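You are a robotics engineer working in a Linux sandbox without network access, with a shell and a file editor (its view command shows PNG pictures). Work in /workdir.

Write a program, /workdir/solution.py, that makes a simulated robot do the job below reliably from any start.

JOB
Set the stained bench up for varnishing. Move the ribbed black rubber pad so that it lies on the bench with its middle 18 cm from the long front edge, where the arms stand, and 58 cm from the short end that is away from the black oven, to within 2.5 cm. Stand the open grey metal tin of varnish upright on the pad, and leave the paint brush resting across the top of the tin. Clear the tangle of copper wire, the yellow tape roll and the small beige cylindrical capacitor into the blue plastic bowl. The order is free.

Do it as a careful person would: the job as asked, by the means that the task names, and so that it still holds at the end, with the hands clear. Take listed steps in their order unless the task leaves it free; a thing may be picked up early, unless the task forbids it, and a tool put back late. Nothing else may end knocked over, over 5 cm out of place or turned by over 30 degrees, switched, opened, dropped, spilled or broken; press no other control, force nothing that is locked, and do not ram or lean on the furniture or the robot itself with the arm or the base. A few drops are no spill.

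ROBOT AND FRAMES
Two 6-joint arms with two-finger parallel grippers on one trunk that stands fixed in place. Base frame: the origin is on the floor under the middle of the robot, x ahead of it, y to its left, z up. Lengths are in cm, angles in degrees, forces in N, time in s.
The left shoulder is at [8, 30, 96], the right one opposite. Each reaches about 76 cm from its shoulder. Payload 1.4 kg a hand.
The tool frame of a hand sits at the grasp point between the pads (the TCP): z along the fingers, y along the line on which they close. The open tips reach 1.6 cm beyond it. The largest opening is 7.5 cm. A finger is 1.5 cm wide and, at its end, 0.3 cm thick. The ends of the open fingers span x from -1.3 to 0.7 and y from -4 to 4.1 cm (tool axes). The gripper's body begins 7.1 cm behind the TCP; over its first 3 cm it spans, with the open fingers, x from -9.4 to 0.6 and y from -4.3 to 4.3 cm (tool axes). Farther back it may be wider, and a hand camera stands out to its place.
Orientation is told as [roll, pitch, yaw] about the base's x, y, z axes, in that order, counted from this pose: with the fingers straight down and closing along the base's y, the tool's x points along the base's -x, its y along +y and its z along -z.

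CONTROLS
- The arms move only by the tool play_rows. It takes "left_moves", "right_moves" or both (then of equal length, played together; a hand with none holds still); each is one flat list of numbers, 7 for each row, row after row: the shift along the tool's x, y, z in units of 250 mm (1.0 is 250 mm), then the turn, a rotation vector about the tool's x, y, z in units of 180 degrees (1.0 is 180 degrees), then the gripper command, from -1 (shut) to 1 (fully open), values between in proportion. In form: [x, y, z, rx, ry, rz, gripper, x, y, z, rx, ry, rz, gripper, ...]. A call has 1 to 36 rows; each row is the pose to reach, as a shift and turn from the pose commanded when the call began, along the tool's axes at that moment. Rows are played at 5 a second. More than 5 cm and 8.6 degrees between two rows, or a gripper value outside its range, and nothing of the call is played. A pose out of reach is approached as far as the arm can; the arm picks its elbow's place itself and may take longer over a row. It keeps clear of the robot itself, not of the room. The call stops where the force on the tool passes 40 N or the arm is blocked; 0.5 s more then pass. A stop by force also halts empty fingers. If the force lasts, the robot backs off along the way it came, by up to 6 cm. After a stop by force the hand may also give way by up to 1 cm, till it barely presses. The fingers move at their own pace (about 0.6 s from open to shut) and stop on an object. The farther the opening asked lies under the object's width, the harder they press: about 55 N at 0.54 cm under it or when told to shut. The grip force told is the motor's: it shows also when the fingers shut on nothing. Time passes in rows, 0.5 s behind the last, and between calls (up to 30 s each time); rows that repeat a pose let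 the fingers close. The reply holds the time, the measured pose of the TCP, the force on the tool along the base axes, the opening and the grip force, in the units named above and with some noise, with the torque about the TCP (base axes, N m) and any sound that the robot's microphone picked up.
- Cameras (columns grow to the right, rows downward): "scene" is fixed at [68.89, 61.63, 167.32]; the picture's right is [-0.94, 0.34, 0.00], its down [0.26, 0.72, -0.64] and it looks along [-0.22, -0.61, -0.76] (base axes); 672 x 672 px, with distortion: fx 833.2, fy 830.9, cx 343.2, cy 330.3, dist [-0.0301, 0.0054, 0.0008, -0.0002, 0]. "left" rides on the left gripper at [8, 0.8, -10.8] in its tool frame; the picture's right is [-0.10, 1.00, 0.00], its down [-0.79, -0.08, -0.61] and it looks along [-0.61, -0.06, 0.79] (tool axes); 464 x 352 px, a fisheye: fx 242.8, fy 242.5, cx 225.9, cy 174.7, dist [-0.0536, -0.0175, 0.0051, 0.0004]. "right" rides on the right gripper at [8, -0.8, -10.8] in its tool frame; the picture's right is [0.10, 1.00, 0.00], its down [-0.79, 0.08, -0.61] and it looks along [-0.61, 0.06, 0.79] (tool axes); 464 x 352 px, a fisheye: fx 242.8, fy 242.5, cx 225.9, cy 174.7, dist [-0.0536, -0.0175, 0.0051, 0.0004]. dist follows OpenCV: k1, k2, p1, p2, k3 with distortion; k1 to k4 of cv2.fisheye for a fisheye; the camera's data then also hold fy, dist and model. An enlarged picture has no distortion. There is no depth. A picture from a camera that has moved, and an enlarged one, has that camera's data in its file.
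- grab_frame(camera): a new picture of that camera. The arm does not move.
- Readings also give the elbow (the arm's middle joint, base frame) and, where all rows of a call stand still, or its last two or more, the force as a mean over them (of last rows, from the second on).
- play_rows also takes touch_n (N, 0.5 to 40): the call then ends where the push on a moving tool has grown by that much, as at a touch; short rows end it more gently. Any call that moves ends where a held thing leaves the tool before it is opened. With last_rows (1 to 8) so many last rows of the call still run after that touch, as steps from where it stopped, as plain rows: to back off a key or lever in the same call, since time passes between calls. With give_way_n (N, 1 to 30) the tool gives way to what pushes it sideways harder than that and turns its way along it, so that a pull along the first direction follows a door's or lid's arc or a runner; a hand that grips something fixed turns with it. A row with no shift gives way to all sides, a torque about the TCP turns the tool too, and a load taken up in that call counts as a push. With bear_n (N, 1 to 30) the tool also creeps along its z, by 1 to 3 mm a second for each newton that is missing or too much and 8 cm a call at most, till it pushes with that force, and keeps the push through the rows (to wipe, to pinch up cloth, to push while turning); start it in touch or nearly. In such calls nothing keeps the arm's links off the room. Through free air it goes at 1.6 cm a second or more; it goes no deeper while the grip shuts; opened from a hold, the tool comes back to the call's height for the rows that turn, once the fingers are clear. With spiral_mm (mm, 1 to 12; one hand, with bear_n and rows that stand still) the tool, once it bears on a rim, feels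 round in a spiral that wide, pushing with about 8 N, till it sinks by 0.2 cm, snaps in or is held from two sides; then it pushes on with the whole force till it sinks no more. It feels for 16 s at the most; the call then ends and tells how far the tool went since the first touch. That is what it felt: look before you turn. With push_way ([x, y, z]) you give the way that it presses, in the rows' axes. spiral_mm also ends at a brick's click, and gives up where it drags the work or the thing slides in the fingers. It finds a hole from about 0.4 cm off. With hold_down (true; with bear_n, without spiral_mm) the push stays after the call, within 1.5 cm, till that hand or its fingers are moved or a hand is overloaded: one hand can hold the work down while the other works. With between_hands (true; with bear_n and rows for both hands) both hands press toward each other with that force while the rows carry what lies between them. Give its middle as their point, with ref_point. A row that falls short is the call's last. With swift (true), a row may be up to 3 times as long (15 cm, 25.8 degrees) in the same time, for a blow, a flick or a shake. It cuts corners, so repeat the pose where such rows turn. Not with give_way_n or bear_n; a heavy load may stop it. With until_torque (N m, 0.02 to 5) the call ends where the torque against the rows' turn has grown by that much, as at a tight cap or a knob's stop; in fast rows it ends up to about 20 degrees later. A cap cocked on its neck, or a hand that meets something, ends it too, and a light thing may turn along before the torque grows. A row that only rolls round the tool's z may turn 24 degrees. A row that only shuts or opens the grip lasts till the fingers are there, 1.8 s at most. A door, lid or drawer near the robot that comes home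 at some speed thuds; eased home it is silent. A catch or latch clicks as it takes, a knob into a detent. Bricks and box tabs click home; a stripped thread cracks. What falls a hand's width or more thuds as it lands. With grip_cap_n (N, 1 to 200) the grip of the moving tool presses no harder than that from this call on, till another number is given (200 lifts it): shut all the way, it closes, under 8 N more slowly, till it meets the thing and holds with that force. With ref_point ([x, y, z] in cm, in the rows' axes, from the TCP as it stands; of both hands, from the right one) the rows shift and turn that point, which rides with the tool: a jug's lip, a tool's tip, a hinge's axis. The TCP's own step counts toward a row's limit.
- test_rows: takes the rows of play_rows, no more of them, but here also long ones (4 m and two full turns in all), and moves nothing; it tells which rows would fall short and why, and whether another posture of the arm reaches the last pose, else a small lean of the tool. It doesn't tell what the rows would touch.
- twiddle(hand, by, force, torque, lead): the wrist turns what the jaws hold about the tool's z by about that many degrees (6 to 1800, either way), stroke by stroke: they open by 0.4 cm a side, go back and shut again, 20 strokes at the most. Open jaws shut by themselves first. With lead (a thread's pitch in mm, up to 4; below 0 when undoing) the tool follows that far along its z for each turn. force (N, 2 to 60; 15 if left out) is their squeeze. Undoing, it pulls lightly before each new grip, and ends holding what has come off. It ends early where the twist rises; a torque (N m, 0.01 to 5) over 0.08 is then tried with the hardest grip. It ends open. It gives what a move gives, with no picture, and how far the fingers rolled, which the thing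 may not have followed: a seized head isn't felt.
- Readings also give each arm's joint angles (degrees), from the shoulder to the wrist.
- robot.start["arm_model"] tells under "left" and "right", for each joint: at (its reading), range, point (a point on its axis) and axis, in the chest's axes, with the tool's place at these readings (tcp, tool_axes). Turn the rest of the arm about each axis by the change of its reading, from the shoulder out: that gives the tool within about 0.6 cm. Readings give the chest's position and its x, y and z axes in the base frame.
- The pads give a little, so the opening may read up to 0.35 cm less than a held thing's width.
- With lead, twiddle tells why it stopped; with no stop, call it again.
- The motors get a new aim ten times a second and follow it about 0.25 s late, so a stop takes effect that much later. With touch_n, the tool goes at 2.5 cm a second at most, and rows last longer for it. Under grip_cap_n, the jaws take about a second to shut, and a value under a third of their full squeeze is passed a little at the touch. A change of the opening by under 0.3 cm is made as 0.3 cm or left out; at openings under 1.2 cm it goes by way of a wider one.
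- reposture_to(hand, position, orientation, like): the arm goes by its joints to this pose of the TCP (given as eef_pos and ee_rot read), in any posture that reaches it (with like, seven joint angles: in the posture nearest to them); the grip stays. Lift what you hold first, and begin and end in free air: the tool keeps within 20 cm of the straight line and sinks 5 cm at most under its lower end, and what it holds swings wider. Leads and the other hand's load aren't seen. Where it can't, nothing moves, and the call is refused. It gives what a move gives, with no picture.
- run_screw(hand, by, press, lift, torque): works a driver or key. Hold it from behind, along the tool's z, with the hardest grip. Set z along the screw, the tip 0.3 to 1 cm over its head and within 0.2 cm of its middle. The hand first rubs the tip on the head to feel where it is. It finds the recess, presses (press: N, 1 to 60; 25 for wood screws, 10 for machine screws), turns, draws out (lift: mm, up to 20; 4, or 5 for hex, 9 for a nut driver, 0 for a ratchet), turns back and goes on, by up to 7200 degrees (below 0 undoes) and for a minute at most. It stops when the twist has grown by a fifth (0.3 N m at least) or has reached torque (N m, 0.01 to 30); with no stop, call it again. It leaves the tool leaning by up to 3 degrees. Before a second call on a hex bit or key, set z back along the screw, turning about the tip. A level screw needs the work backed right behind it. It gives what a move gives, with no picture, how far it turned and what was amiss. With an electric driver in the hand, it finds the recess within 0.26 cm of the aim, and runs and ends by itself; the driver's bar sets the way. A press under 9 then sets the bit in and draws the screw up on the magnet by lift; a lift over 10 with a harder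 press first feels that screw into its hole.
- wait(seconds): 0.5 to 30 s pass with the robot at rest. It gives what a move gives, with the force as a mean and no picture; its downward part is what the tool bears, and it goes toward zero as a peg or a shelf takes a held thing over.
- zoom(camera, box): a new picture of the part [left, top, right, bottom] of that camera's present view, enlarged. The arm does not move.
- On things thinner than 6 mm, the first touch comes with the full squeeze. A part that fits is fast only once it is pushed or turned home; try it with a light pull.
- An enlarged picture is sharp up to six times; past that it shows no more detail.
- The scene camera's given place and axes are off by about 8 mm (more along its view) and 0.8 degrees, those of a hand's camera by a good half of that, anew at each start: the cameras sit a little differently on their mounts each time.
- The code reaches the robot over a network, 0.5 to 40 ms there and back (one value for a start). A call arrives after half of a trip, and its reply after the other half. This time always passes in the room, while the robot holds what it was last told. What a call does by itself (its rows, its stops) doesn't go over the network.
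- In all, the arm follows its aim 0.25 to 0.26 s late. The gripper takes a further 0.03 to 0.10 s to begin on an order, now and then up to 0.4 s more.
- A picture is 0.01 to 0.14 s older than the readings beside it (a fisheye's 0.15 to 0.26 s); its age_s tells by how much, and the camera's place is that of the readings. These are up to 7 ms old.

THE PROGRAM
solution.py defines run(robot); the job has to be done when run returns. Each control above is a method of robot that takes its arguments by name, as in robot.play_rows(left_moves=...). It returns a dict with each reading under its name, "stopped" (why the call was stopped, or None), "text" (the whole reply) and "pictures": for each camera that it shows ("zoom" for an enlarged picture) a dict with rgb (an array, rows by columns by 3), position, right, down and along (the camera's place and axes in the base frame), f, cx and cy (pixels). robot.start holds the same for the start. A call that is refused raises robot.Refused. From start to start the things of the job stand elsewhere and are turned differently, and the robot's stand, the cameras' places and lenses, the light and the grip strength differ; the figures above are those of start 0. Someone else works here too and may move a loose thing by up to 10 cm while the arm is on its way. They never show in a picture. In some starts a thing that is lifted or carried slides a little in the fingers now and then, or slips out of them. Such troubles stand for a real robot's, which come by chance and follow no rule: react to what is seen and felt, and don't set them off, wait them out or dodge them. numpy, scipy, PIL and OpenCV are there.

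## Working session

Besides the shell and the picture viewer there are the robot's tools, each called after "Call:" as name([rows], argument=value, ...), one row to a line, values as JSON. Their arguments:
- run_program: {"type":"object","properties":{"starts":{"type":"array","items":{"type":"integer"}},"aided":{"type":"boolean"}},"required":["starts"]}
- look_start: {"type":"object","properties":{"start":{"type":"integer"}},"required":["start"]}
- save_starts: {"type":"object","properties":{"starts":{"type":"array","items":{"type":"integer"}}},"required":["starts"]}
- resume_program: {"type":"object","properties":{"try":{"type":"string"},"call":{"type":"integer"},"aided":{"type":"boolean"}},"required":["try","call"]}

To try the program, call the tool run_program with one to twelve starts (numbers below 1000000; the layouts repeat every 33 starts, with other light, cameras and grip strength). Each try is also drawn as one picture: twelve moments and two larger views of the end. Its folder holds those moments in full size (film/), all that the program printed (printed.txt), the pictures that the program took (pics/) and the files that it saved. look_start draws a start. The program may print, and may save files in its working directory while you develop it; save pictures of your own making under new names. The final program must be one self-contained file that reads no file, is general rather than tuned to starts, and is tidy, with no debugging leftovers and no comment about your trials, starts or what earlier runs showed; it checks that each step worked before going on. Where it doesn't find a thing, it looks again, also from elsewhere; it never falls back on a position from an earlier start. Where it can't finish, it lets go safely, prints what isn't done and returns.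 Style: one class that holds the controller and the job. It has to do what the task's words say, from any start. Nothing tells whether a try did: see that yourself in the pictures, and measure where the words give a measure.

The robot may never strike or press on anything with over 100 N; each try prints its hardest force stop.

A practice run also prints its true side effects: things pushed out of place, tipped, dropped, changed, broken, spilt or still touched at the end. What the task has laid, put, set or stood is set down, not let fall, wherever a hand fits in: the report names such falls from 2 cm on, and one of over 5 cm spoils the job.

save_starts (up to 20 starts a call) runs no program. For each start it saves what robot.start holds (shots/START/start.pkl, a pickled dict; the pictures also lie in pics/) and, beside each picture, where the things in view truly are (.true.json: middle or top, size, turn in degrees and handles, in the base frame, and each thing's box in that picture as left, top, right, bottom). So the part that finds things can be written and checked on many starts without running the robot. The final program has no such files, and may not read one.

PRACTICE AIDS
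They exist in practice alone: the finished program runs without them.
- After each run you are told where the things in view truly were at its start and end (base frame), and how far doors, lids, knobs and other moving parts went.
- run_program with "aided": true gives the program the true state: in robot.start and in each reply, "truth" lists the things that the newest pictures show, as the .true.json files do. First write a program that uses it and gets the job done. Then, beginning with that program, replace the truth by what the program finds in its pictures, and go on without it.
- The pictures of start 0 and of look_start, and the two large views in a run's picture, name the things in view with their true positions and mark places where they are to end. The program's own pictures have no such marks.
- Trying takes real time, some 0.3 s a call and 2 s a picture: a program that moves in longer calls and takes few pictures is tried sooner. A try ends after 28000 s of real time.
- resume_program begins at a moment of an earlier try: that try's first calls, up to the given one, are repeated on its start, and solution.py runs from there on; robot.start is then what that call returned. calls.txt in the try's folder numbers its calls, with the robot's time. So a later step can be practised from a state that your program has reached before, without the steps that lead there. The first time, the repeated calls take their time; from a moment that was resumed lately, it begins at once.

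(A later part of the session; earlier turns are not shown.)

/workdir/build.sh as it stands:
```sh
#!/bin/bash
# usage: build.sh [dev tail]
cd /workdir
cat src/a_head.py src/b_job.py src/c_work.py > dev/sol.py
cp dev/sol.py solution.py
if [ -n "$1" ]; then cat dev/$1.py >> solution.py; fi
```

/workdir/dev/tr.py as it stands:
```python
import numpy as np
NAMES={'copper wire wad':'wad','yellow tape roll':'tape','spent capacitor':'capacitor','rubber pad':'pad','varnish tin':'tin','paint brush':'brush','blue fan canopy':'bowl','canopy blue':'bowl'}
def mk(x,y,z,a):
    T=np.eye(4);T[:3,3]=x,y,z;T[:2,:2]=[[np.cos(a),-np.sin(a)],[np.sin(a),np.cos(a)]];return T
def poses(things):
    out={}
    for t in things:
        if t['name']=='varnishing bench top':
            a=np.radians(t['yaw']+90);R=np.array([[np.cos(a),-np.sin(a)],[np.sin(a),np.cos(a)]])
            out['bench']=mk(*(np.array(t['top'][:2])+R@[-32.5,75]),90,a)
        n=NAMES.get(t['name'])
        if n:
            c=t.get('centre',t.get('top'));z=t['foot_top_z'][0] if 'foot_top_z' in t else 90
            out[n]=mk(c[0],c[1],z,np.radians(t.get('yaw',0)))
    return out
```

```bash
cd /workdir && sed -n 300,545p src/b_job.py; sed -n 286,311p src/a_head.py
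```

```text
        wood = cv2.resize(likeness(view["colours"][::4, ::4], PAINT_INDEX["wood"]), view["free"].shape[::-1])
        bare = (view["free"] == np.inf) & (cv2.blur(wood, (151, 151)) > 0.2)
        self.map = dict(view, pattern=blur(pattern(view), 1.0), bare=bare.astype(np.uint8))

    def matches(self, view, reach):
        """Spots of the map, and the pixels near their expected ones at which a hand's view shows them."""
        ground = on_bench(view["pose"], view["rays"])
        pixels = project(self.map, ground).astype(np.float32)
        expected = cv2.remap(self.map["pattern"], cv2.resize(pixels, None, fx=2, fy=2), None, cv2.INTER_LINEAR)
        expected = cv2.resize(expected, None, fx=0.5, fy=0.5, interpolation=cv2.INTER_AREA)
        free = view["free"] == np.inf
        valid = free & (cv2.remap(self.map["bare"], pixels, None, cv2.INTER_NEAREST) > 0) & self.on_top(ground, 0.5)
        valid &= view["rays"] @ view["pose"][2, :3] < -0.2
        spots, found = patch_matches(band_pass(expected, valid, 0.9, 5), band_pass(pattern(view), free, 0.9, 5),
                                     valid, reach)
        return ground[spots[:, 1], spots[:, 0]], found

    def register(self, view, side):
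        """Finds the hand's true pose from the bench's pattern in its view. Without a good match the old error stays."""
        known = side in self.located
        tool, step = self.hand(side), np.zeros(6)
        slack = np.repeat([0.5, 1.2 * DEG] if known else [1.5, 5 * DEG], 3)
        trial = self.among(view)

        def misses(step):
            return project(dict(view, pose=nudge(tool, step) @ self.mount[side]), points) - pixels

        for reach in (24, 8, 4) if known else (45, 10, 4):
            trial["pose"] = nudge(tool, step) @ self.mount[side]
            points, pixels = self.matches(trial, reach)
            if len(points) < 10:
                return
            if reach > 10:
                errors = misses(step)
                agree = np.array([norm(errors - e) < 4 + 0.15 * reach for e in errors])
                points, pixels = (array[agree[agree.sum(1).argmax()]] for array in (points, pixels))
            step = least_squares(lambda x: np.r_[misses(x).ravel() / 0.7, x / slack], step, x_scale=slack,
                                 loss="cauchy", f_scale=4 if reach > 10 else 1.2).x
        good = norm(misses(step)) < 1.2
        view["fit"] = good.sum(), len(good)
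        if good.sum() >= max(12, 0.4 * len(good)):
            self.error[side] = between(self.reading(side), nudge(tool, step))
            self.located.add(side)
            view["pose"] = self.hand(side) @ self.mount[side]
            view["links"] = unit(apply(inverse(self.map["pose"]), points[good])), pixels[good]

    def vantages(self, side, points, distance, steep):
        """Tool poses from which the hand's camera sees the points well, the best first: from about that distance, and
        looking down on them with the sine steep or more."""
        aim = points.mean(0) - arm_base(side)
        middle = np.r_[np.arctan2(aim[1], aim[0]), np.array([20, 75, 60, 0, 0]) * DEG]
        q = middle + self.rng.uniform(-1, 1, (30000, 6)) * np.array([45, 35, 45, 25, 45, 110]) * DEG
        poses = nudge(forward(side, q)[0], self.error[side])
        cameras = poses @ self.mount[side]
        keep = (self.joints(side, poses)[1] > 1.5) & (poses[:, 2, 3] > TOP + 12)
        keep &= self.on_top(cameras[:, :3, 3], 7 if self.located else 14)
        q, poses, cameras = q[keep], poses[keep], cameras[keep]
        local = apply(inverse(cameras), points)
        across, down = np.moveaxis(local[..., :2] / norm(local)[..., None], -1, 0)
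        inside = np.minimum(0.72 - np.hypot(across, down), np.minimum(down + 0.58, 0.12 * np.abs(across) - down))
        sine = (cameras[:, None, 2, 3] - points[:, 2]) / norm(local)
        sharp = np.minimum(distance / norm(local), 1) * np.minimum(sine / steep, 1) ** (1 + 3 * (steep > 0.9))
        worth = np.mean(np.clip(inside / 0.08 + 0.3, 0, 1) * sharp * (local[..., 2] > 0), 1)
        worth -= 0.02 * norm(q - self.joints(side, self.hand(side))[0])
        best = poses[np.argsort(-worth)[:300]]
        return best[self.clearance(side, best, OPEN) > 4] if len(best) else best

    def look_at(self, side, points, distance=34, steep=0.75):
        """Takes a hand to where it sees the points, and looks; None if it has no such place."""
        for pose in self.vantages(side, points, distance, steep)[:8]:
            if self.best_route(side, pose) is not None:
                self.travel(side, pose)
                return self.hand_look(side)
        return None

    # ------------------------------------------------------------------------------------------------------- the bench

    def fit_bench(self, views):
        """Finds the front edge, the oven and the free end in the views. Tells whether the free end was seen."""
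        wood, dark, border, normals, behind = (np.concatenate(c) for c in zip(*map(top_outline, views)))
        facing = np.sum(border * normals, 1) < 0
        front = straight_edge(border[facing], normals[facing], np.pi, 60 * DEG)
        if len(front) < 40:
            raise RuntimeError("the bench's front edge is not in view")
        inward = line_normal(front)
        inner = straight_edge(border[facing & behind], normals[facing & behind], np.arctan2(*-inward[::-1]), 5 * DEG)
        sharp = len(inner) > 100
        front, inward = (inner, line_normal(inner)) if sharp else (front, inward)
        axes = np.array([inward, [-inward[1], inward[0]]])
        edge = np.array([np.median(front @ inward), 0])
        wood, dark = wood @ axes.T - edge, dark @ axes.T - edge
        strips = [wood[np.abs(wood[:, 0] - depth) < 1, 1] for depth in range(24, 56, 2)]
        ends = np.array([(strip.min(), strip.max()) for strip in strips if len(strip)]).reshape(-1, 2)
        if not len(ends):
            raise RuntimeError("the bench's top is not in view")
        ends = np.percentile(ends[:, 0], 25), np.percentile(ends[:, 1], 75)
        if self.map is None:
            dark = dark[np.abs(dark[:, 0] - 40) < 16, 1]
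            self.way = -1 if np.sum(np.abs(dark - ends[0] + 8) < 8) >= np.sum(np.abs(dark - ends[1] - 8) < 8) else 1
        oven, free_end = ends[::-self.way]
        outward, depth = -self.way * axes[1], border @ inward - edge[0]
        way = np.arctan2(outward[1], outward[0])
        usable = behind & (depth > 2) & (depth < 58) & (border @ outward > -self.way * free_end - 4)
        end = straight_edge(border[usable], normals[usable], way, 1.5 * DEG)
        if len(end) > 60:
            free_end = np.median(end[end @ inward <= np.percentile(end @ inward, 60)] @ axes[1])
        self.measured = len(end) > 60 and 0.7 < abs(oven - free_end) / FREE_LENGTH < 1.1
        self.bench = shift(*(np.array([edge[0], free_end]) @ axes), TOP) @ spin(2, np.arctan2(inward[1], inward[0]))
        self.length = FREE_LENGTH if self.measured else abs(oven - free_end)
        return sharp and self.measured

    def goal(self):
        return self.patch([GOAL_DEPTH], [GOAL_ALONG])[0]

    def fit_mount(self, view):
        """Sets the camera's place on the hand by where its picture shows the open fingertips."""
        side = view["side"]
        bare = dict(view, free=np.full_like(view["free"], np.inf))
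        pose, rating = refine("fingers", view["pose"] @ inverse(self.mount[side]), [bare],
                              [0.3] * 3 + [0.4 * DEG] * 3, self.rng, 0.01)
        return rating, inverse(pose) @ view["pose"]

    def adjust(self, views):
        """Corrects the places of the scene camera and of the hand views together, so that all of them agree."""
        views = [view for view in views if "links" in view]
        slack = np.repeat([[1.0, 0.7 * DEG]] + [[0.7, 3 * DEG]] * 2 + [[0.4, 0.8 * DEG]] * len(views), 3, axis=1)
        given = self.cameras["scene"]["pose"]

        def poses(x):
            steps = x.reshape(-1, 6) * slack
            errors = [steps[1 + list(SIDES).index(view["side"])] + step for view, step in zip(views, steps[3:])]
            return nudge(given, steps[0]), errors, [nudge(view["reading"], error) @ self.mount[view["side"]]
                                                    for view, error in zip(views, errors)]

        def misses(x):
            scene, _, cameras = poses(x)
            return np.concatenate([x] + [(project(dict(view, pose=camera), on_bench(scene, view["links"][0]))
                                          - view["links"][1]).ravel() for view, camera in zip(views, cameras)])

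        self.scene_pose, errors, cameras = poses(least_squares(misses, np.zeros(slack.size)).x)
        self.map["pose"] = self.scene_pose
        for view, error, camera in zip(views, errors, cameras):
            view["pose"], self.error[view["side"]] = camera, error

    def survey(self):
        """Measures the bench and the cameras, and finds the things."""
        for side in SIDES:
            self.park(side)
        scene = self.scene_look()
        self.fit_bench([scene])
        self.fit_bench([self.prepare(scene)])
        scene = self.scene_look(self.bench_points(4), 3)
        self.find_all([scene])
        self.make_map(scene)
        views, measured = [], 0
        near, far = sorted(SIDES, key=lambda side: SIDES[side] * self.way)

        def look(side, depths, lengths):
            view = self.look_at(side, self.patch(depths, lengths))
            views.extend([view] if view and "links" in view else [])
            return self.fit_bench([scene] + views)

        look(near, [0, 10, 20, 30, 40], np.arange(-60, -15, 10) + self.length)
        for attempt in range(5):
            measured += look(near, [0, 10, 20, 30], [-5, 5, 15, 25, 35])
            if measured > 1:
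                break
        look(near, [0, 10, 20, 30, 40], [35, 45, 55, 65, 75])
        look(far, [0, 10, 20, 30], [45, 55, 65, 75, 85])
        look(far, [0, 10, 20, 30], [55, 65, 75, 85])
        for side in SIDES:
            fits = [self.fit_mount(view) for view in views if view["side"] == side]
            steps = [between(self.mount[side], mount) for rating, mount in fits if rating > SHAPES["fingers"]["sure"]]
            self.mount[side] = nudge(self.mount[side], np.median(steps, axis=0) if steps else np.zeros(6))
        self.adjust(views)
        scene["pose"] = self.scene_pose
        if not self.fit_bench([scene] + views):
            raise RuntimeError("the bench's edges could not be measured")
        self.find_all([scene] + views)
        self.make_map(scene)

    # ------------------------------------------------------------------------------------------------------ the things

    def resting(self, name, poses):
        """The poses, each raised to the height of what would carry the thing there."""
        poses = poses.copy()
        poses[:, 2, 3] = TOP
        middles = (poses @ shift(BRUSH_BALANCE * (name == "brush"), 0, 0))[:, :3, 3]
        for carrier, reach, height in (("pad", -0.5, PAD_HEIGHT), ("tin", 0, TIN_HEIGHT)):
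            if carrier in self.things and name not in ("bowl", "pad", carrier) and (carrier == "pad" or name == "brush"):
                shape, pose = self.things[carrier]
                level = middles + (pose[2, 3] + 0.7 - TOP) * UP
                poses[distance_to(shape, pose, level) < reach, 2, 3] = pose[2, 3] + height
        return poses

    def fit(self, name, shape, pose, views, scatter):
        """The best resting pose of a shape near the given one, and how far its score lies above a sure one."""
        turn = scatter / SHAPES[shape]["size"] * bool(SHAPES[shape]["turns"])
        needed = 0.25 if name == "pad" and self.load_on(name) else 0.6
        pose, rating = refine(shape, pose, views, [scatter, scatter, 0, 0, 0, turn], self.rng, needed=needed)
        return pose, rating - SHAPES[shape]["sure"]

    def search(self, name, views, centre=None, radius=None):
        """Looks for a thing all over the bench, or round a centre. Gives (margin, shape, pose) of the best fit."""
        found = [(-1, None, None)]
        for shape in THINGS[name]:
            step, turns, size = (SHAPES[shape][key] for key in ("step", "turns", "size"))
            points = self.bench_points(step, 10)
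            keep = np.min([norm(points - arm_base(side)) for side in SIDES], axis=0) < 88
            keep &= (self.from_furniture(points) > 0.3 * size) & (self.from_oven(points)[:, 0] > -3)
            keep &= centre is None or norm((points - centre)[:, :2]) < radius
            for other, (other_shape, pose) in self.things.items():
                if other != name and other != "pad" and (name, other) not in (("pad", "tin"), ("brush", "tin")):
                    keep &= distance_to(other_shape, pose, points + 0.7 * UP) > 0
            angles = np.linspace(0, turns * DEG, 1 + int(turns * DEG * size / step / 1.5), endpoint=False)
            poses = self.resting(name, (shift(points[keep])[:, None] @ spin(2, angles)).reshape(-1, 4, 4))
            for stride, count in ((7, 3000), (1, 300)):
                poses = poses[np.argsort(-score(shape, poses, views, 0.7 * step, stride))[:count]]
            for _ in range(4):
                if len(poses):
                    pose, margin = self.fit(name, shape, poses[0], views, 0.7 * step)
                    found.append((margin, shape, pose))
                    poses = poses[norm((poses - poses[0])[:, :3, :2].reshape(-1, 6)) * size
                                  + norm((poses - poses[0])[:, :3, 3]) > 3]
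        return max(found, key=lambda candidate: candidate[0])

    def find_all(self, views):
        """Finds each thing that is not in the bowl: plainly at its known place, or else anywhere on the bench."""
        for name in THINGS:
            if name not in self.cleared:
                among = [self.among(view, name) for view in views]
                best = -1, None, None
                if name in self.things:
                    shape, pose = self.things[name]
                    pose, margin = self.fit(name, shape, pose, among, 0.8)
                    best = margin, shape, pose
                if best[0] < PLAIN:
                    elsewhere = self.search(name, among)
                    far = best[0] > 0 and elsewhere[0] > 0 and norm((elsewhere[2] - best[2])[:3, 3]) > 12
                    best = elsewhere if elsewhere[0] > best[0] + (0.1 if far else 0.02) else best
                self.things.pop(name, None)
                if best[0] > 0:
                    self.things[name] = best[1:]
SHAPES = {
    "bowl": dict(marks=lathe(BOWL_SIDE, 36, "blue"), turns=0, step=1.2, sure=0.5, shell=np.add(BOWL_INSIDE, [0.1, -0.12])),
    "tin": dict(marks=lathe([(4.47, 0), (4.35, TIN_HEIGHT)], 32, "tin"), turns=0, step=0.7, sure=0.5,
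                shell=[(TIN_WALL, 0), (TIN_WALL, TIN_HEIGHT - 0.15)], drums=[(TIN_WALL, 4.0)]),
    "pad": dict(marks=np.vstack([slab(both_sides(PAD_OUTLINE), 0.4, 0.9, "black"), faces(grid([-4, -2, 0, 2, 4], [-1.5, 1.5], [1]), "black")]),
                turns=180, step=1.0, sure=0.55, boxes=[((0, 0, 0.7), (6, 3, 0.7))]),
    "brush": dict(marks=np.vstack([slab(both_sides(HANDLE), 0.55, 1.1, "handle", 1.3),
                                   slab([(2.2, -2.5), (5.8, -2.5)], 0.4, 1.3, "steel"),
                                   slab([(5.8, 2.5), (2.2, 2.5)], 0.4, 1.3, "steel"),
                                   slab([(5.8, -2.55), (11, -2.55), (11, 2.55), (5.8, 2.55)], 0.3, 1.3, "bristle"),
                                   marks(grid([5.8], range(-2, 3), [1.6]), (0, 1, 0), (-1, 0, 0), UP, "bristle", CREASE),
                                   marks(grid([2.2], range(-2, 3), [1.6]), (0, 1, 0), (-1, 0, 0), UP, "steel", CREASE),
                                   faces(grid([-8, -6, -4, -2, 0], [0], [1]), "handle")]),
                  turns=360, step=1.0, sure=0.48,
                  boxes=[((-6.3, 0, 0.85), (4.7, 1.55, 0.85)), ((4.7, 0, 0.85), (6.3, 2.55, 0.85))]),
    "tape": dict(marks=TAPE_MARKS, turns=0, step=0.5, sure=0.5, drums=[(2.0, 1.8)]),
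    "tape on edge": dict(marks=lying(TAPE_MARKS, 2.0, 1.8), turns=180, step=0.5, sure=0.55,
                         boxes=[((0, 0, 2), (0.9, 2, 2))]),
    "capacitor": dict(marks=CAPACITOR_MARKS, turns=0, step=0.4, sure=0.47, drums=[(1.4, 5.5), (0.7, 6.4)]),
    "capacitor lying": dict(marks=lying(CAPACITOR_MARKS, 1.4, 5.35), turns=180, step=0.5, sure=0.58,
                            boxes=[((0, 0, 1.4), (3.2, 1.4, 1.4))]),
    "wad": dict(marks=slab(oval(2.8, 1.9, -18 * DEG), 0.3, 0.8, "copper", 0.35), turns=180, step=0.5, sure=0.35,
                boxes=[((0, 0, 0.55), (1.6, 1.1, 0.55))]),
    "fingers": dict(marks=finger_marks(), turns=0, step=0.3, sure=0.4),
}
for entry in SHAPES.values():
```

```bash
cd /workdir && ./build.sh && cat dev/rec.py | head -80; cat dev/lg.py | head -60
```

```text
import sys, pickle, time, traceback
sys.path.insert(0, '/workdir/dev')
import tr
np.set_printoptions(precision=2, suppress=True, linewidth=200)


class Rec:
    def __init__(s, robot):
        s.robot, s.start, s.Refused, s.log = robot, robot.start, robot.Refused, [('start', {}, robot.start)]
        s.truth = tr.poses(robot.start.get('truth', []))

    def __getattr__(s, n):
        def call(**k):
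            r = getattr(s.robot, n)(**k)
            s.log.append((n, k, r))
            s.truth.update(tr.poses(r.get('truth', [])))
            return r
        return call


def run(robot):
    R = Rec(robot)
    real = sys.stdout
    sys.stdout = open('out.txt', 'w', buffering=1)
    t = time.process_time()
    try:
        import dbg
        J = dbg.wrap(globals())(R)
        J.main()
    except Exception:
        traceback.print_exc(file=sys.stdout)
        print(traceback.format_exc()[-600:], file=real)
    finally:
        pickle.dump(R.log, open('log.pkl', 'wb'))
        print('cpu %.0f calls %d' % (time.process_time() - t, len(R.log)))
        sys.stdout = real
        lines = [l[:110] for l in open('out.txt') if 'Setback' in l or 'Not done' in l or 'is set up' in l or l.startswith('cpu') or 'Error' in l]
        print(''.join(lines if len(lines) < 9 else lines[:5] + ['...\n'] + lines[-3:]))
import sys,pickle,numpy as np
sys.path.insert(0,'/workdir/dev')
import tr
np.set_printoptions(precision=2, suppress=True, linewidth=200)
L=pickle.load(open(sys.argv[1]+'/log.pkl','rb'))
a,b=int(sys.argv[2]),int(sys.argv[3])
T={}
for i,(n,k,r) in enumerate(L):
    P=tr.poses(r.get('truth',[]));ch=''
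    for x,p in P.items():
        if x in T and np.abs(T[x]-p).max()>0.05: ch+=' %s->%s'%(x,p[:3,3])
        T[x]=p
    if a<=i<=b:
        side='left' if 'left_moves' in k else 'right' if 'right_moves' in k else None
        s=''
        if side: s='%s n=%d %s %s F%s w%.2f g%.0f %s'%(side,len(k[side+'_moves'])//7,r[side+'_eef_pos'],r[side+'_ee_rot'],r[side+'_ft_force'],r[side+'_gripper_width'],r[side+'_grasp_force'],r['stopped'] or '')
        print(i,n,r.get('t',''),s,k.get('camera',''),ch,[r[x] for x in r if 'sound' in x or 'heard' in x] or '')
```

Call:
run_program(starts=[100])

```text
start 100: the program ran to its end; ended at 426 s after 239 calls; force stops 0; side effects: none; picture: runs/022_start100/film.png
truly, at the start (base frame, cm): copper wire wad middle [39.7, -29.7, 90.5], turned -122.0 degrees; canopy blue top [62.8, -27.5, 90.4], turned 74.0 degrees; yellow tape roll middle [40.4, -9.4, 90.9], turned -36.0 degrees; spent capacitor middle [43.1, 13.4, 92.7], turned 106.0 degrees; rubber pad middle [53.2, -3.4, 90.7], turned 180.0 degrees; varnishing bench top top [62.3, -20.0, 90.0], turned -90.0 degrees; varnish tin middle [65.5, 14.2, 93.7], turned 129.0 degrees; paint brush middle [52.6, 23.6, 90.9], turned -82.0 degrees; cotton rag middle [46.7, 40.2, 90.1], its own corners [[58.0, 31.3, 90.1], [55.8, 50.9, 90.1], [36.1, 48.8, 90.1], [38.3, 29.2, 90.1]], 100% lying open; drying oven door middle [48.8, -62.1, 114.4], turned to -0.0 degrees (shut 0.0, open 88.0); left varnishing bench drawer middle [49.6, 12.9, 77.8], slid to 0.0 (shut 0.0, open 41.5); right varnishing bench drawer middle [49.6, -52.9, 77.8], slid to 0.0 (shut 0.0, open 41.5)
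truly, at the end (base frame, cm): canopy blue top [62.8, -27.7, 90.4], turned 74.0 degrees; yellow tape roll middle [65.1, -27.8, 92.0], turned -7.0 degrees; spent capacitor middle [63.1, -30.8, 93.1], turned 82.0 degrees; rubber pad middle [48.2, -3.4, 90.7], turned 180.0 degrees; varnishing bench top top [62.3, -20.0, 90.0], turned -90.0 degrees; varnish tin middle [48.3, -3.1, 95.1], turned 131.0 degrees; paint brush middle [47.6, -2.2, 99.6], turned -45.0 degrees
truly, parts that move: drying oven door turns from 0 (shut) to 88 (open) degrees: -0 at the start, -0 to -0 on the way, -0 at the end; left varnishing bench drawer slides from 0 (shut) to 415 (open) mm: 0 at the start, 0 to 0 on the way, 0 at the end; right varnishing bench drawer slides from 0 (shut) to 415 (open) mm: 0 at the start, 0 to 0 on the way, 0 at the end
The bench is set up for varnishing.
```

View /workdir/runs/022_start100/film.png

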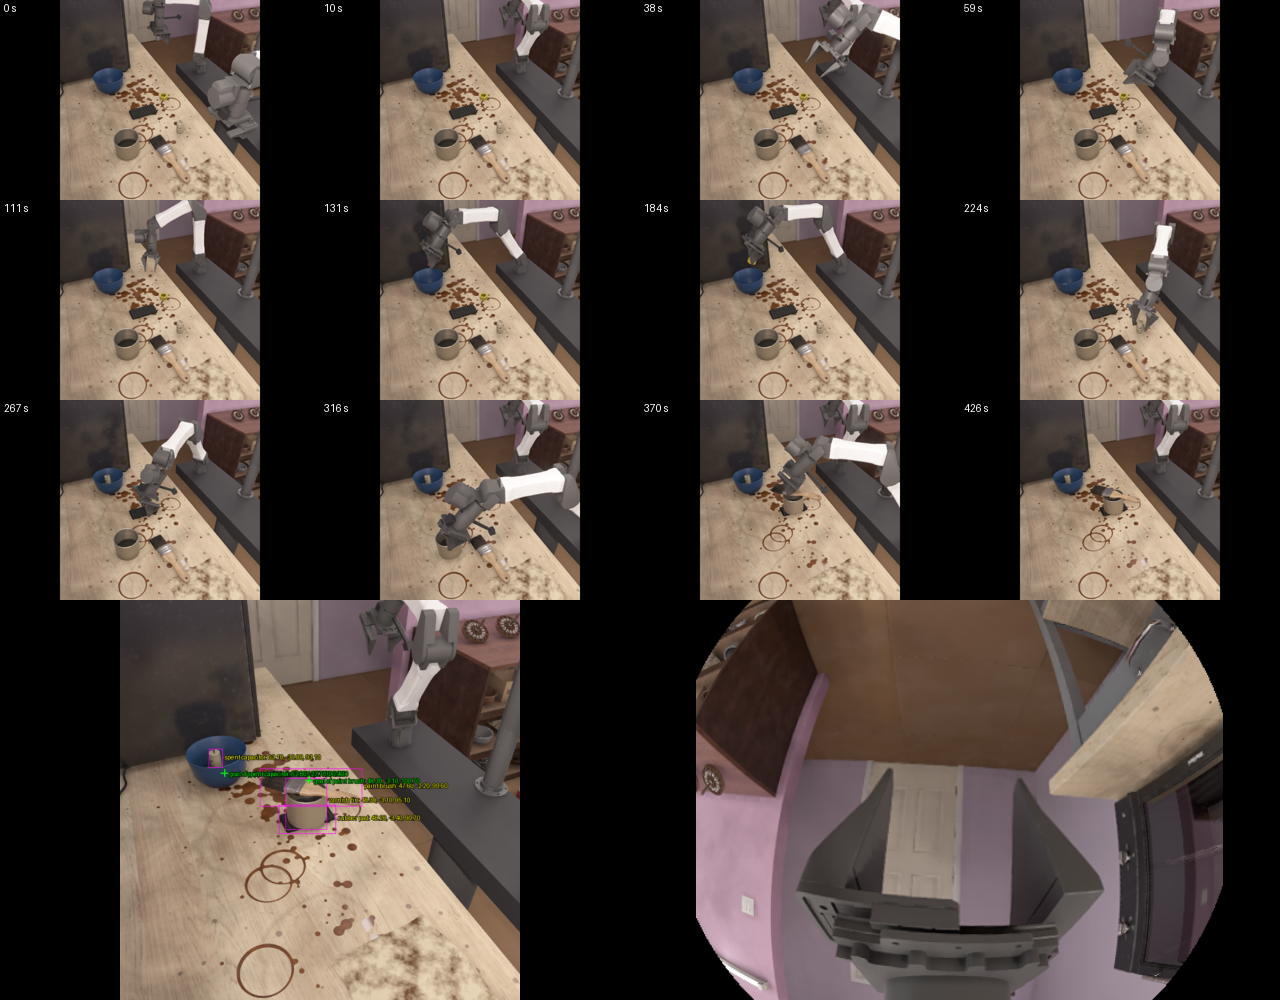

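```bash
cd /workdir && ls runs/022_start100 runs/022_start100/film runs/022_start100/pics | head -90; cat runs/021_start12/out.txt | cut -c1-170 | sed -n 1,200p | grep -v "^ *$" | wc -l
```

```text
runs/022_start100:
calls.txt
film
film.png
pics
printed.txt
solution.py

runs/022_start100/film:
00_0s.png
01_10s.png
02_38s.png
03_59s.png
04_111s.png
05_131s.png
06_184s.png
07_224s.png
08_267s.png
09_316s.png
10_370s.png
11_426s.png

runs/022_start100/pics:
000_left.json
000_left.png
000_right.json
000_right.png
000_scene.json
000_scene.png
004_scene.json
004_scene.png
005_zoom.json
005_zoom.png
006_zoom.json
006_zoom.png
007_zoom.json
007_zoom.png
008_zoom.json
008_zoom.png
009_zoom.json
009_zoom.png
010_zoom.json
010_zoom.png
011_zoom.json
011_zoom.png
012_zoom.json
012_zoom.png
013_zoom.json
013_zoom.png
014_scene.json
014_scene.png
018_left.json
018_left.png
022_left.json
022_left.png
025_left.json
025_left.png
029_left.json
029_left.png
038_right.json
038_right.png
041_right.json
041_right.png
048_right.json
048_right.png
051_right.json
051_right.png
070_right.json
070_right.png
071_zoom.json
071_zoom.png
083_right.json
083_right.png
087_right.json
087_right.png
098_right.json
098_right.png
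099_zoom.json
099_zoom.png
112_right.json
112_right.png
116_right.json
116_right.png
132_right.json
132_right.png
133_zoom.json
133_zoom.png
145_right.json
145_right.png
149_right.json
200
```

```bash
cd /workdir && cat dev/dbg.py | head -120; grep -n "Setback\|take\|PLAN\|plan\|DRAW\|aside\|inspect\|let_go\|put" runs/021_start12/out.txt | cut -c1-200 | head -90
```

```text
import numpy as np,time
def wrap(G):
    globals().update(G)
    class Dbg(G['BenchJob']):
        def main(s):
            s.work()
        def attempt(s,step):
            def f():
                try: step()
                except RuntimeError: print(s.n(),end=' ');raise
                except Exception:
                    import traceback,sys;traceback.print_exc(file=sys.stdout);raise
            return super().attempt(f)
        def best_stroke(s,*a):
            r=super().best_stroke(*a)
            print(s.n(),'STROKE',a,'%.1f'%r[0],r[1] and ((inverse(s.things['pad'][1])@r[2]@[0,0,1.6,1])[:2],'lean %.0f spare %.1f'%(np.arccos(-r[2][2,2])/DEG,s.joints(r[1],r[2])[1])));return r
        def survey(s):
            super().survey();s.report()
        def terr(s,n):
            T=s.robot.truth
            return (s.things[n][1]-T[n])[:3,3] if n in T and n in s.things else ''
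        def unchanged(s,views,name,place):
            s.main_name=name;r=super().unchanged(views,name,place);s.main_name=0;return r
        main_name=0
        def track(s,name,views):
            r=super().track(name,views)
            if s.main_name in(0,name) or (r or 0)>2: print(s.n(),'track',name,r if r is None else '%.2f'%r,'%.2f'%s.lastm,'terr',s.terr(name))
            return r
        def look_in_bowl(s):
            r=super().look_in_bowl();print(s.n(),'in bowl',r);return r
        def inspect(s):
            print(s.n(),'INSPECT');super().inspect();s.report()
        def fit(s,*a):
            r=super().fit(*a)
            if a[-1]==0.6: s.lastm=r[1]
            return r
        def fit_held(s,v):
            a=s.held[3];r=super().fit_held(v);d=between(a,s.held[3]);print(s.n(),'fit_held',r,d[:3],d[3:]/DEG);return r
        def plan(s,name,site,without=()):
            t=time.process_time();r=super().plan(name,site,without);x=''
            if np.isfinite(r[0]):
                sh,P=s.things[name];g=grips(sh)[0][r[2]];T=P@g;q,sp=s.joints(r[1],T);x='%.1f %s at %s lean %.0f q %s spare %.1f'%(r[0],r[1],g[:3,3],np.arccos(-T[2,2])/DEG,(q/DEG).round(),sp)
            print(s.n(),'PLAN',name,site['on'],without,x,'%.1fs'%(time.process_time()-t));return r
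        def best_place(s,side,name,shape,inside,width,site,without=()):
            r=super().best_place(side,name,shape,inside,width,site,without)
            if s.held and r[1] is not None:
                T=r[1]@inverse(inside);print(s.n(),'place %.1f'%r[0],apply(r[1],skin(shape)).mean(0),'lean %.0f tilt %.0f'%(np.arccos(-T[2,2])/DEG,tilt(r[1])/DEG),'low %.1f'%(apply(r[1],skin(shape))[:,2].min()),'room %.1f'%s.clearance(side,T[None],min(7.5,width+1.6),close=('bench',))[0])
            return r
        def settle(s,side,target,tol,rounds=8):
            n=len(s.robot.log);m0=between(s.hand(side),target);super().settle(side,target,tol,rounds);m=between(s.hand(side),target)
            print('     settle',m0[:3],'->',m[:3],'%.1f deg'%(norm(m[3:])/DEG),len(s.robot.log)-n,'trim',s.trim[side][:3],'F',s.state[side+'_ft_force'],'w',s.width(side))
        def n(s): return '#%d'%(len(s.robot.log)-1)
        def report(s):
            T=s.robot.truth
            if 'bench' in T:
                g=apply(T['bench'],np.array([[18,-58,0.]]))[0];print('goal err',s.goal()-g,'length %.1f'%s.length)
            for n in THINGS:
                if n not in s.things: print('  ',n,'cleared' if n in s.cleared else 'MISSING');continue
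                sh,P=s.things[n]
                if n in T: print('  ',sh,(P-T[n])[:3,3],'%.0f'%((heading(P)-heading(T[n]))/DEG%360) if SHAPES[sh]['turns'] else '')
        def fit_bench(s,views):
            r=super().fit_bench(views);T=s.robot.truth
            if 'bench' in T:
                d=inverse(T['bench'])@s.bench;print(s.n(),'bench',r,s.way,'front %.1f end %.1f ang %.1f oven %.1f'%(d[0,3]+50*np.sin(heading(d)),d[1,3],heading(d)/DEG,s.length-d[1,3]))
            return r
        def hand_look(s,side):
            v=super().hand_look(side);e=s.error[side]
            print(s.n(),'look',side,'cam',v['pose'][:3,3].round(),'%d/%d'%v.get('fit',(0,0)),'' if 'links' in v else 'NOT REGISTERED','err',e[:3],e[3:]/DEG);return v
        def fit_mount_(s,v):
            r=super().fit_mount(v);d=between(inverse(s.mount[v['side']]),inverse(r[1]));print('   mount',v['side'],'%.2f'%r[0],d[:3],d[3:]/DEG);return r
        def search(s,name,views,*a,**k):
            t=time.process_time();r=super().search(name,views,*a,**k)
            if not a: print(s.n(),'search',name,'%.2f'%r[0],r[1],None if r[2] is None else r[2][:3,3],'%.1fs'%(time.process_time()-t))
            return r
    return Dbg
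31:#34 PLAN tape bowl () 14.7 right at [-0.48 -0.41  1.86] lean 40 q [36. 49. 57. 33. -4. -4.] spare 3.6 4.1s
32:#34 PLAN wad bowl () 18.2 right at [-0.29 -0.07  1.62] lean 20 q [ 26.  40.  72.  58. -19. 113.] spare 1.4 3.2s
33:#34 PLAN capacitor bowl () 9.4 right at [-0.09 -0.52  4.06] lean 34 q [ 37.  36.  69.  47. -23. -39.] spare 5.9 7.7s
34:#34 PLAN pad bench ()  0.0s
49:#69 PLAN tape bowl () 10.6 right at [-0.48 -0.41  1.86] lean 40 q [36. 47. 57. 35. -1. -5.] spare 3.7 4.2s
50:#69 PLAN capacitor bowl () 6.7 right at [-0.52 -0.09  4.06] lean 34 q [47. 33. 73. 45. 22. 29.] spare 6.8 8.8s
51:#69 PLAN pad bench ()  0.0s
69:#109 PLAN capacitor bowl () 7.0 right at [-0.42 -0.24  4.08] lean 31 q [44. 33. 73. 42.  8.  9.] spare 6.7 7.6s
70:#109 PLAN pad bench ()  0.0s
85:#135 PLAN pad bench ()  0.0s
86:#135 PLAN pad bench ('brush',)  0.0s
87:#135 PLAN pad bench ('tin',)  0.0s
88:#135 PLAN pad bench ()  0.0s
89:#135 PLAN pad bench ()  0.0s
90:#135 PLAN pad bench ()  0.0s
93:#135 PLAN tin bench () 3.3 left at [-2.27 -3.71  7.05] lean 36 q [-7. 33. 70. 40. 15. 13.] spare 6.1 0.5s
111:#170 PLAN pad bench ()  0.0s
112:#170 PLAN pad bench ('brush',)  0.0s
113:#170 PLAN pad bench ('tin',)  0.0s
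114:#170 PLAN pad bench ()  0.0s
115:#170 PLAN pad bench ()  0.0s
116:#170 PLAN pad bench ()  0.0s
135:#203 PLAN pad bench () 3.7 left at [ 5.32 -0.    1.79] lean 46 q [-13.  55.  48.  30.  -4. -11.] spare 2.3 0.1s
139:#207 PLAN pad bench () 3.3 left at [ 5.32 -0.    1.79] lean 46 q [-13.  55.  47.  31.  -3. -11.] spare 2.1 0.1s
161:#253 PLAN tin pad () 1.2 left at [0.64 4.3  7.08] lean 39 q [18. 15. 94. 36. 21. 17.] spare 12.1 0.2s
179:#284 PLAN brush tin () 5.3 left at [-3.63  0.    2.06] lean 40 q [  5.  43.  63.  35.  -1. -10.] spare 4.7 0.2s
212:#338 PLAN wad bowl ()  0.2s
213:#338 PLAN wad bowl ('brush',)  0.2s
214:#338 PLAN wad bench () 9.0 left at [ 0.38 -0.05  1.45] lean 49 q [-8. 57. 45. 40. 40. 34.] spare 1.9 0.2s
215:#338 PLAN wad bowl () 18.5 right at [0.35 0.09 1.49] lean 46 q [32. 46. 60. 52. 43. 61.] spare 4.2 3.5s
218:#342 Setback: the wad is not where it was
230:#355 PLAN wad bowl ()  0.0s
231:#355 PLAN brush bench () 7.2 left at [2.52 0.15 2.66] lean 44 q [-23.  40.  49.  48.  -1. -22.] spare 2.4 0.4s
239:#376 Setback: the fingers did not get the brush
252:#389 PLAN wad bowl ()  0.1s
253:#389 PLAN wad bowl ('brush',)  0.0s
254:#389 PLAN wad bench ()  0.1s
255:#389 PLAN wad bench ()  0.1s
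256:#389 PLAN wad bench ()  0.1s
257:#389 Setback: no hand can take the wad to its place
270:#399 PLAN wad bowl ()  0.1s
271:#399 PLAN brush bench () 8.1 left at [2.52 0.15 2.66] lean 44 q [-24.  42.  48.  45.   5. -17.] spare 2.2 0.4s
279:#414 Setback: the fingers did not get the brush
291:#427 PLAN wad bowl ()  0.1s
292:#427 PLAN pad bench ()  0.8s
293:#427 PLAN wad bowl ('brush',)  0.0s
294:#427 PLAN wad bench ()  0.1s
295:#427 PLAN wad bench ()  0.1s
296:#427 PLAN wad bench ()  0.1s
297:#427 Setback: no hand can take the wad to its place
309:#437 PLAN wad bowl ()  0.1s
310:#437 PLAN pad bench ()  0.8s
311:#437 PLAN pad bench ('wad',)  0.8s
312:#437 PLAN pad bench ('brush',)  0.6s
313:#437 PLAN pad bench () 2.0 left at [ 1.87 -0.    1.95] lean 25 q [-59.  32.  77.  46.  -9. -32.] spare 7.6 1.1s
314:#437 PLAN pad bench ()  0.3s
315:#437 PLAN pad bench () 2.0 left at [ 1.87 -0.    1.95] lean 25 q [-59.  32.  77.  46.  -9. -32.] spare 7.6 1.1s
316:#437 PLAN pad bench ()  0.4s
317:#437 PLAN pad bench () 1.9 left at [ 0.37 -0.    1.95] lean 25 q [-58.  35.  72.  48.  -9. -31.] spare 6.5 1.1s
318:#437 PLAN pad bench ()  0.4s
322:#441 Setback: the pad is not where it was
334:#455 PLAN wad bowl ()  0.0s
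335:#455 PLAN pad bench ()  0.7s
336:#455 PLAN wad bowl ('brush',)  0.0s
337:#455 PLAN wad bench ()  0.0s
338:#455 PLAN wad bench ()  0.0s
339:#455 PLAN wad bench ()  0.0s
340:#455 Setback: no hand can take the wad to its place
352:#465 PLAN pad bench ()  0.8s
353:#465 PLAN pad bench ('wad',)  0.8s
354:#465 PLAN pad bench ('brush',)  0.6s
355:#465 PLAN pad bench () 1.9 left at [ 0.37 -0.    1.95] lean 25 q [-59.  34.  74.  47.  -9. -30.] spare 6.9 1.1s
356:#465 PLAN pad bench ()  0.4s
357:#465 PLAN pad bench () 1.9 left at [ 0.37 -0.    1.95] lean 25 q [-59.  34.  74.  47.  -9. -30.] spare 6.9 0.8s
358:#465 PLAN pad bench ()  0.3s
359:#465 PLAN pad bench () 1.9 left at [ 0.37 -0.    1.95] lean 25 q [-59.  34.  74.  47.  -9. -30.] spare 6.9 1.0s
360:#465 PLAN pad bench ()  0.3s
364:#469 Setback: the pad is not where it was
```

```bash
cd /workdir && sed -n 34,50p runs/021_start12/out.txt | cut -c1-190; echo ...; sed -n 178,252p runs/021_start12/out.txt | cut -c1-190; cat dev/t18.py | head -50
```

```text
#34 PLAN pad bench ()  0.0s
#38 look right cam [ 46.   2. 111.] 110/113  err [ 0.43 -0.21 -0.21] [-2.59  1.88 -1.5 ]
#38 track wad 0.28 0.25 terr [0.26 0.52 0.  ]
     settle [-0.15  0.2   0.2 ] -> [-0.15  0.2   0.2 ] 1.1 deg 0 trim [0.  0.  0.3] F [6.7, 2.3, 1.1] w 5.01
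#41 look right cam [ 46.   2. 107.] 102/107  err [ 0.56 -0.41 -0.32] [-2.74  2.02 -1.74]
#41 track wad 0.18 0.35 terr [0.44 0.52 0.  ]
     settle [-0.16  0.14  0.19] -> [-0.03  0.01  0.13] 0.4 deg 1 trim [-0.14  0.13  0.47] F [8.5, 3.3, 1.9] w 5.01
     settle [-0.02  0.13 -0.56] -> [ 0.03  0.   -0.33] 0.2 deg 5 trim [-0.06  0.31 -1.47] F [0.9, -1.8, 6.2] w 5.01
     settle [ 0.13 -0.33  1.37] -> [-0.08 -0.09  0.29] 0.4 deg 2 trim [0.22 0.03 0.68] F [-2.3, -0.3, -3.3] w 2.08
#53 place 12.0 [ 76.13 -18.41  95.3 ] lean 59 tilt 79 low 94.0 room 0.5
#56 look right cam [ 56. -21. 105.] 16/18  err [ 0.41  0.85 -0.7 ] [ 1.65  2.34 -0.97]
#57 track bowl 0.15 0.37 terr [0.79 0.79 0.  ]
     settle [ 0.21 -0.24 -1.09] -> [-0.02  0.02 -0.17] 0.3 deg 5 trim [-0.1  -0.15  1.24] F [6.6, 1.0, 0.8] w 2.08
     settle [ 0.33  0.08 -1.86] -> [-0.11 -0.02 -0.21] 0.3 deg 2 trim [ 0.04 -0.05 -0.72] F [-4.5, -0.6, -0.6] w 2.08
     settle [-0.08 -0.04 -0.14] -> [-0.08 -0.04 -0.14] 0.3 deg 0 trim [ 0.04 -0.05 -0.72] F [-4.2, -0.3, -0.6] w 2.08
#69 PLAN tape bowl () 10.6 right at [-0.48 -0.41  1.86] lean 40 q [36. 47. 57. 35. -1. -5.] spare 3.7 4.2s
#69 PLAN capacitor bowl () 6.7 right at [-0.52 -0.09  4.06] lean 34 q [47. 33. 73. 45. 22. 29.] spare 6.8 8.8s
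...
#284 track tin 0.40 0.20 terr [0.28 0.54 0.  ]
#284 PLAN brush tin () 5.3 left at [-3.63  0.    2.06] lean 40 q [  5.  43.  63.  35.  -1. -10.] spare 4.7 0.2s
#288 look left cam [ 48.  33. 103.] 89/91  err [-0.43  0.45 -0.34] [ 4.57  1.81 -2.03]
#288 track brush 0.28 0.23 terr [-0.62  0.81  0.  ]
     settle [ 0.04  0.21 -0.8 ] -> [-0.02  0.02 -0.23] 0.6 deg 1 trim [ 0.04  0.19 -0.42] F [2.2, -0.9, 1.8] w 4.76
#292 look left cam [49. 34. 99.] 80/86  err [-0.37  0.4  -0.38] [ 4.62  1.86 -1.86]
#292 track brush 0.05 0.22 terr [-0.6  0.8  0. ]
     settle [-0.01 -0.16 -0.49] -> [-0.   -0.03  0.03] 0.2 deg 1 trim [ 0.03  0.04 -0.86] F [-1.0, 0.3, 0.6] w 4.76
     settle [-0.   -0.04  0.02] -> [-0.   -0.04  0.02] 0.2 deg 0 trim [ 0.03  0.04 -0.86] F [-1.9, -0.7, 2.0] w 4.76
     settle [0.24 0.05 1.41] -> [0.05 0.06 0.46] 1.0 deg 1 trim [0.24 0.08 0.41] F [7.1, 0.8, -0.4] w 2.24
#300 look left cam [50. 34. 98.] 80/90  err [-0.37  0.41 -0.45] [ 4.49  2.05 -1.93]
#300 fit_held None [0. 0. 0.] [0. 0. 0.]
#300 place 0.9 [ 57.47   7.55 100.01] lean 40 tilt 0 low 99.2 room 1.0
#303 look left cam [ 40.  11. 107.] 29/29  err [ 0.09  0.96 -0.38] [ 5.88 -0.44 -1.78]
#304 fit_held None [0. 0. 0.] [0. 0. 0.]
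#304 track tin 0.81 0.21 terr [0.28 0.49 0.  ]
     settle [ 0.13 -0.3  -0.49] -> [-0.05  0.05  0.1 ] 0.1 deg 4 trim [ 0.46 -0.24  0.47] F [-3.3, 2.3, -2.4] w 2.24
     settle [-0.41  0.26 -0.23] -> [ 0.04  0.01 -0.26] 0.4 deg 3 trim [-0.3   0.2  -0.15] F [1.5, -1.7, 0.2] w 2.24
#317 look left cam [ 37.  10. 110.] 37/37  err [ 0.08  0.92 -0.29] [ 5.85 -0.5  -2.03]
#317 track brush 0.20 0.25 terr [-0.46  0.72  0.3 ]
#317 INSPECT
#328 search pad 0.05 pad [ 37.61 -17.27  90.  ] 0.5s
#332 look right cam [ 49. -16. 129.] 71/72  err [ 0.    0.35 -0.42] [ 0.13  1.36 -0.96]
#338 look left cam [ 49.   1. 128.] 68/69  err [ 0.31  0.3  -0.19] [ 5.7  -1.63 -0.43]
#338 in bowl {'tape', 'capacitor'}
#338 search wad 0.15 wad [64.64 12.95 90.  ] 0.6s
goal err [0.17 0.75 0.  ] length 94.5
   bowl [0.72 0.97 0.  ] 
   tape cleared
   tin [0.23 0.47 0.  ] 
   pad [-20.39 -24.17   0.  ] 276
   brush [-0.32  0.65  0.3 ] 2
   wad [-4.76 33.05 -0.4 ] 8
   capacitor cleared
#338 PLAN wad bowl ()  0.2s
#338 PLAN wad bowl ('brush',)  0.2s
#338 PLAN wad bench () 9.0 left at [ 0.38 -0.05  1.45] lean 49 q [-8. 57. 45. 40. 40. 34.] spare 1.9 0.2s
#338 PLAN wad bowl () 18.5 right at [0.35 0.09 1.49] lean 46 q [32. 46. 60. 52. 43. 61.] spare 4.2 3.5s
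#342 look left cam [57. 27. 99.] 54/55  err [ 0.37  0.47 -0.59] [ 3.78 -1.96 -1.18]
#342 track wad None -0.29 terr [-4.76 33.05 -0.4 ]
#342 Setback: the wad is not where it was
#345 INSPECT
#355 search pad 0.01 pad [ 33.01 -11.17  90.  ] 0.5s
#355 search wad 0.14 wad [64.64 12.92 90.  ] 0.3s
goal err [0.17 0.75 0.  ] length 94.5
   bowl [0.72 0.96 0.  ] 
   tape cleared
   tin [0.29 0.46 0.  ] 
   pad [-20.35 -24.21   0.  ] 276
   brush [-0.37  0.68  0.3 ] 2
   wad [-4.76 33.02 -0.4 ] 7
   capacitor cleared
#355 PLAN wad bowl ()  0.0s
#355 PLAN brush bench () 7.2 left at [2.52 0.15 2.66] lean 44 q [-23.  40.  49.  48.  -1. -22.] spare 2.4 0.4s
#359 look left cam [ 43.  11. 112.] 54/54  err [ 0.11  0.92 -0.57] [ 5.79 -0.76 -1.31]
#359 track brush 0.35 0.31 terr [-0.4   0.77  0.3 ]
     settle [-0.01 -0.04  0.12] -> [-0.01 -0.04  0.12] 0.9 deg 0 trim [0.  0.  0.3] F [6.3, -2.9, 3.7] w 7.5
#362 look left cam [ 45.  10. 107.] 48/48  err [ 0.07  0.69 -0.59] [ 5.81 -0.72 -1.47]
#362 track brush 0.08 0.30 terr [-0.41  0.74  0.3 ]
     settle [0.09 0.05 0.5 ] -> [ 0.01 -0.02 -0.  ] 0.1 deg 7 trim [ 0.11  0.   -0.5 ] F [1.4, -1.2, 2.0] w 7.5
     settle [ 0.09 -0.02 -0.22] -> [-0.05  0.02  0.13] 0.1 deg 3 trim [ 0.25  0.03 -0.38] F [-6.3, 1.4, -2.0] w 7.5
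#376 Setback: the fingers did not get the brush
#379 INSPECT
#389 search tin 0.06 tin [57.48  7.49 90.  ] 0.4s
#389 search pad 0.04 pad [ 37.77 -17.33  90.  ] 0.5s
#389 search wad 0.15 wad [63.83  6.15 90.  ] 0.3s
goal err [0.17 0.75 0.  ] length 94.5
   bowl [0.72 0.96 0.  ] 
   tape cleared
   tin [0.2  0.58 0.  ] 
   pad [-20.34 -24.13   0.  ] 277
   brush [-0.38  0.78  0.4 ] 1
   wad [-5.57 26.25 -0.4 ] 5
   capacitor cleared
#389 PLAN wad bowl ()  0.1s
import sys,re;sys.path.insert(0,'/workdir/dev')
from rep import *
import io,contextlib
def view_at(J,d,i):
    """hand view of log call i, placed with the error that the try printed"""
    L=J.robot.all;side=L[i][1]['camera'];J.state=next(L[k][2] for k in range(i,-1,-1) if L[k][0] in('wait','play_rows'))
    l=[l for l in open(d+'/out.txt') if l.startswith('#%d look'%i)][0];e=np.array([float(x) for x in re.findall(r'-?\d+\.\d*',l.split('err')[1])])
    J.error[side]=e*np.repeat([1,DEG],3)
    v=make_view(L[i][2]['pictures'][side]);return J.prepare(dict(v,pose=J.hand(side)@J.mount[side],side=side))
def truth_at(J,i):
    T={}
    for n,k,r in J.robot.all[:i+1]: T.update(tr.poses(r.get('truth',[])))
    return T
def load(d):
    J=job(d)
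    with contextlib.redirect_stdout(io.StringIO()): J.survey()
    return J
if __name__=='__main__':
    d=sys.argv[1];J=load(d);ims=[]
    for a in sys.argv[2:]:
        i,name=a.split(':');i=int(i);T=truth_at(J,i);J.things={n:(n,T[n]) for n in THINGS};v=view_at(J,d,i)
        P=shift(-.25,0.05,0)@T[name];v=J.among(v,name);ims.append(crop(v,name,P,330,pad=1.4))
        Q,r=refine(name,P,[v],[0.5,.5,.5,1.5*DEG,3*DEG,1.5*DEG],J.rng,.003);ims.append(crop(v,name,Q,330,pad=1.4));print(a,between(P,Q)[:3],r)
    sheet(ims,4)
```

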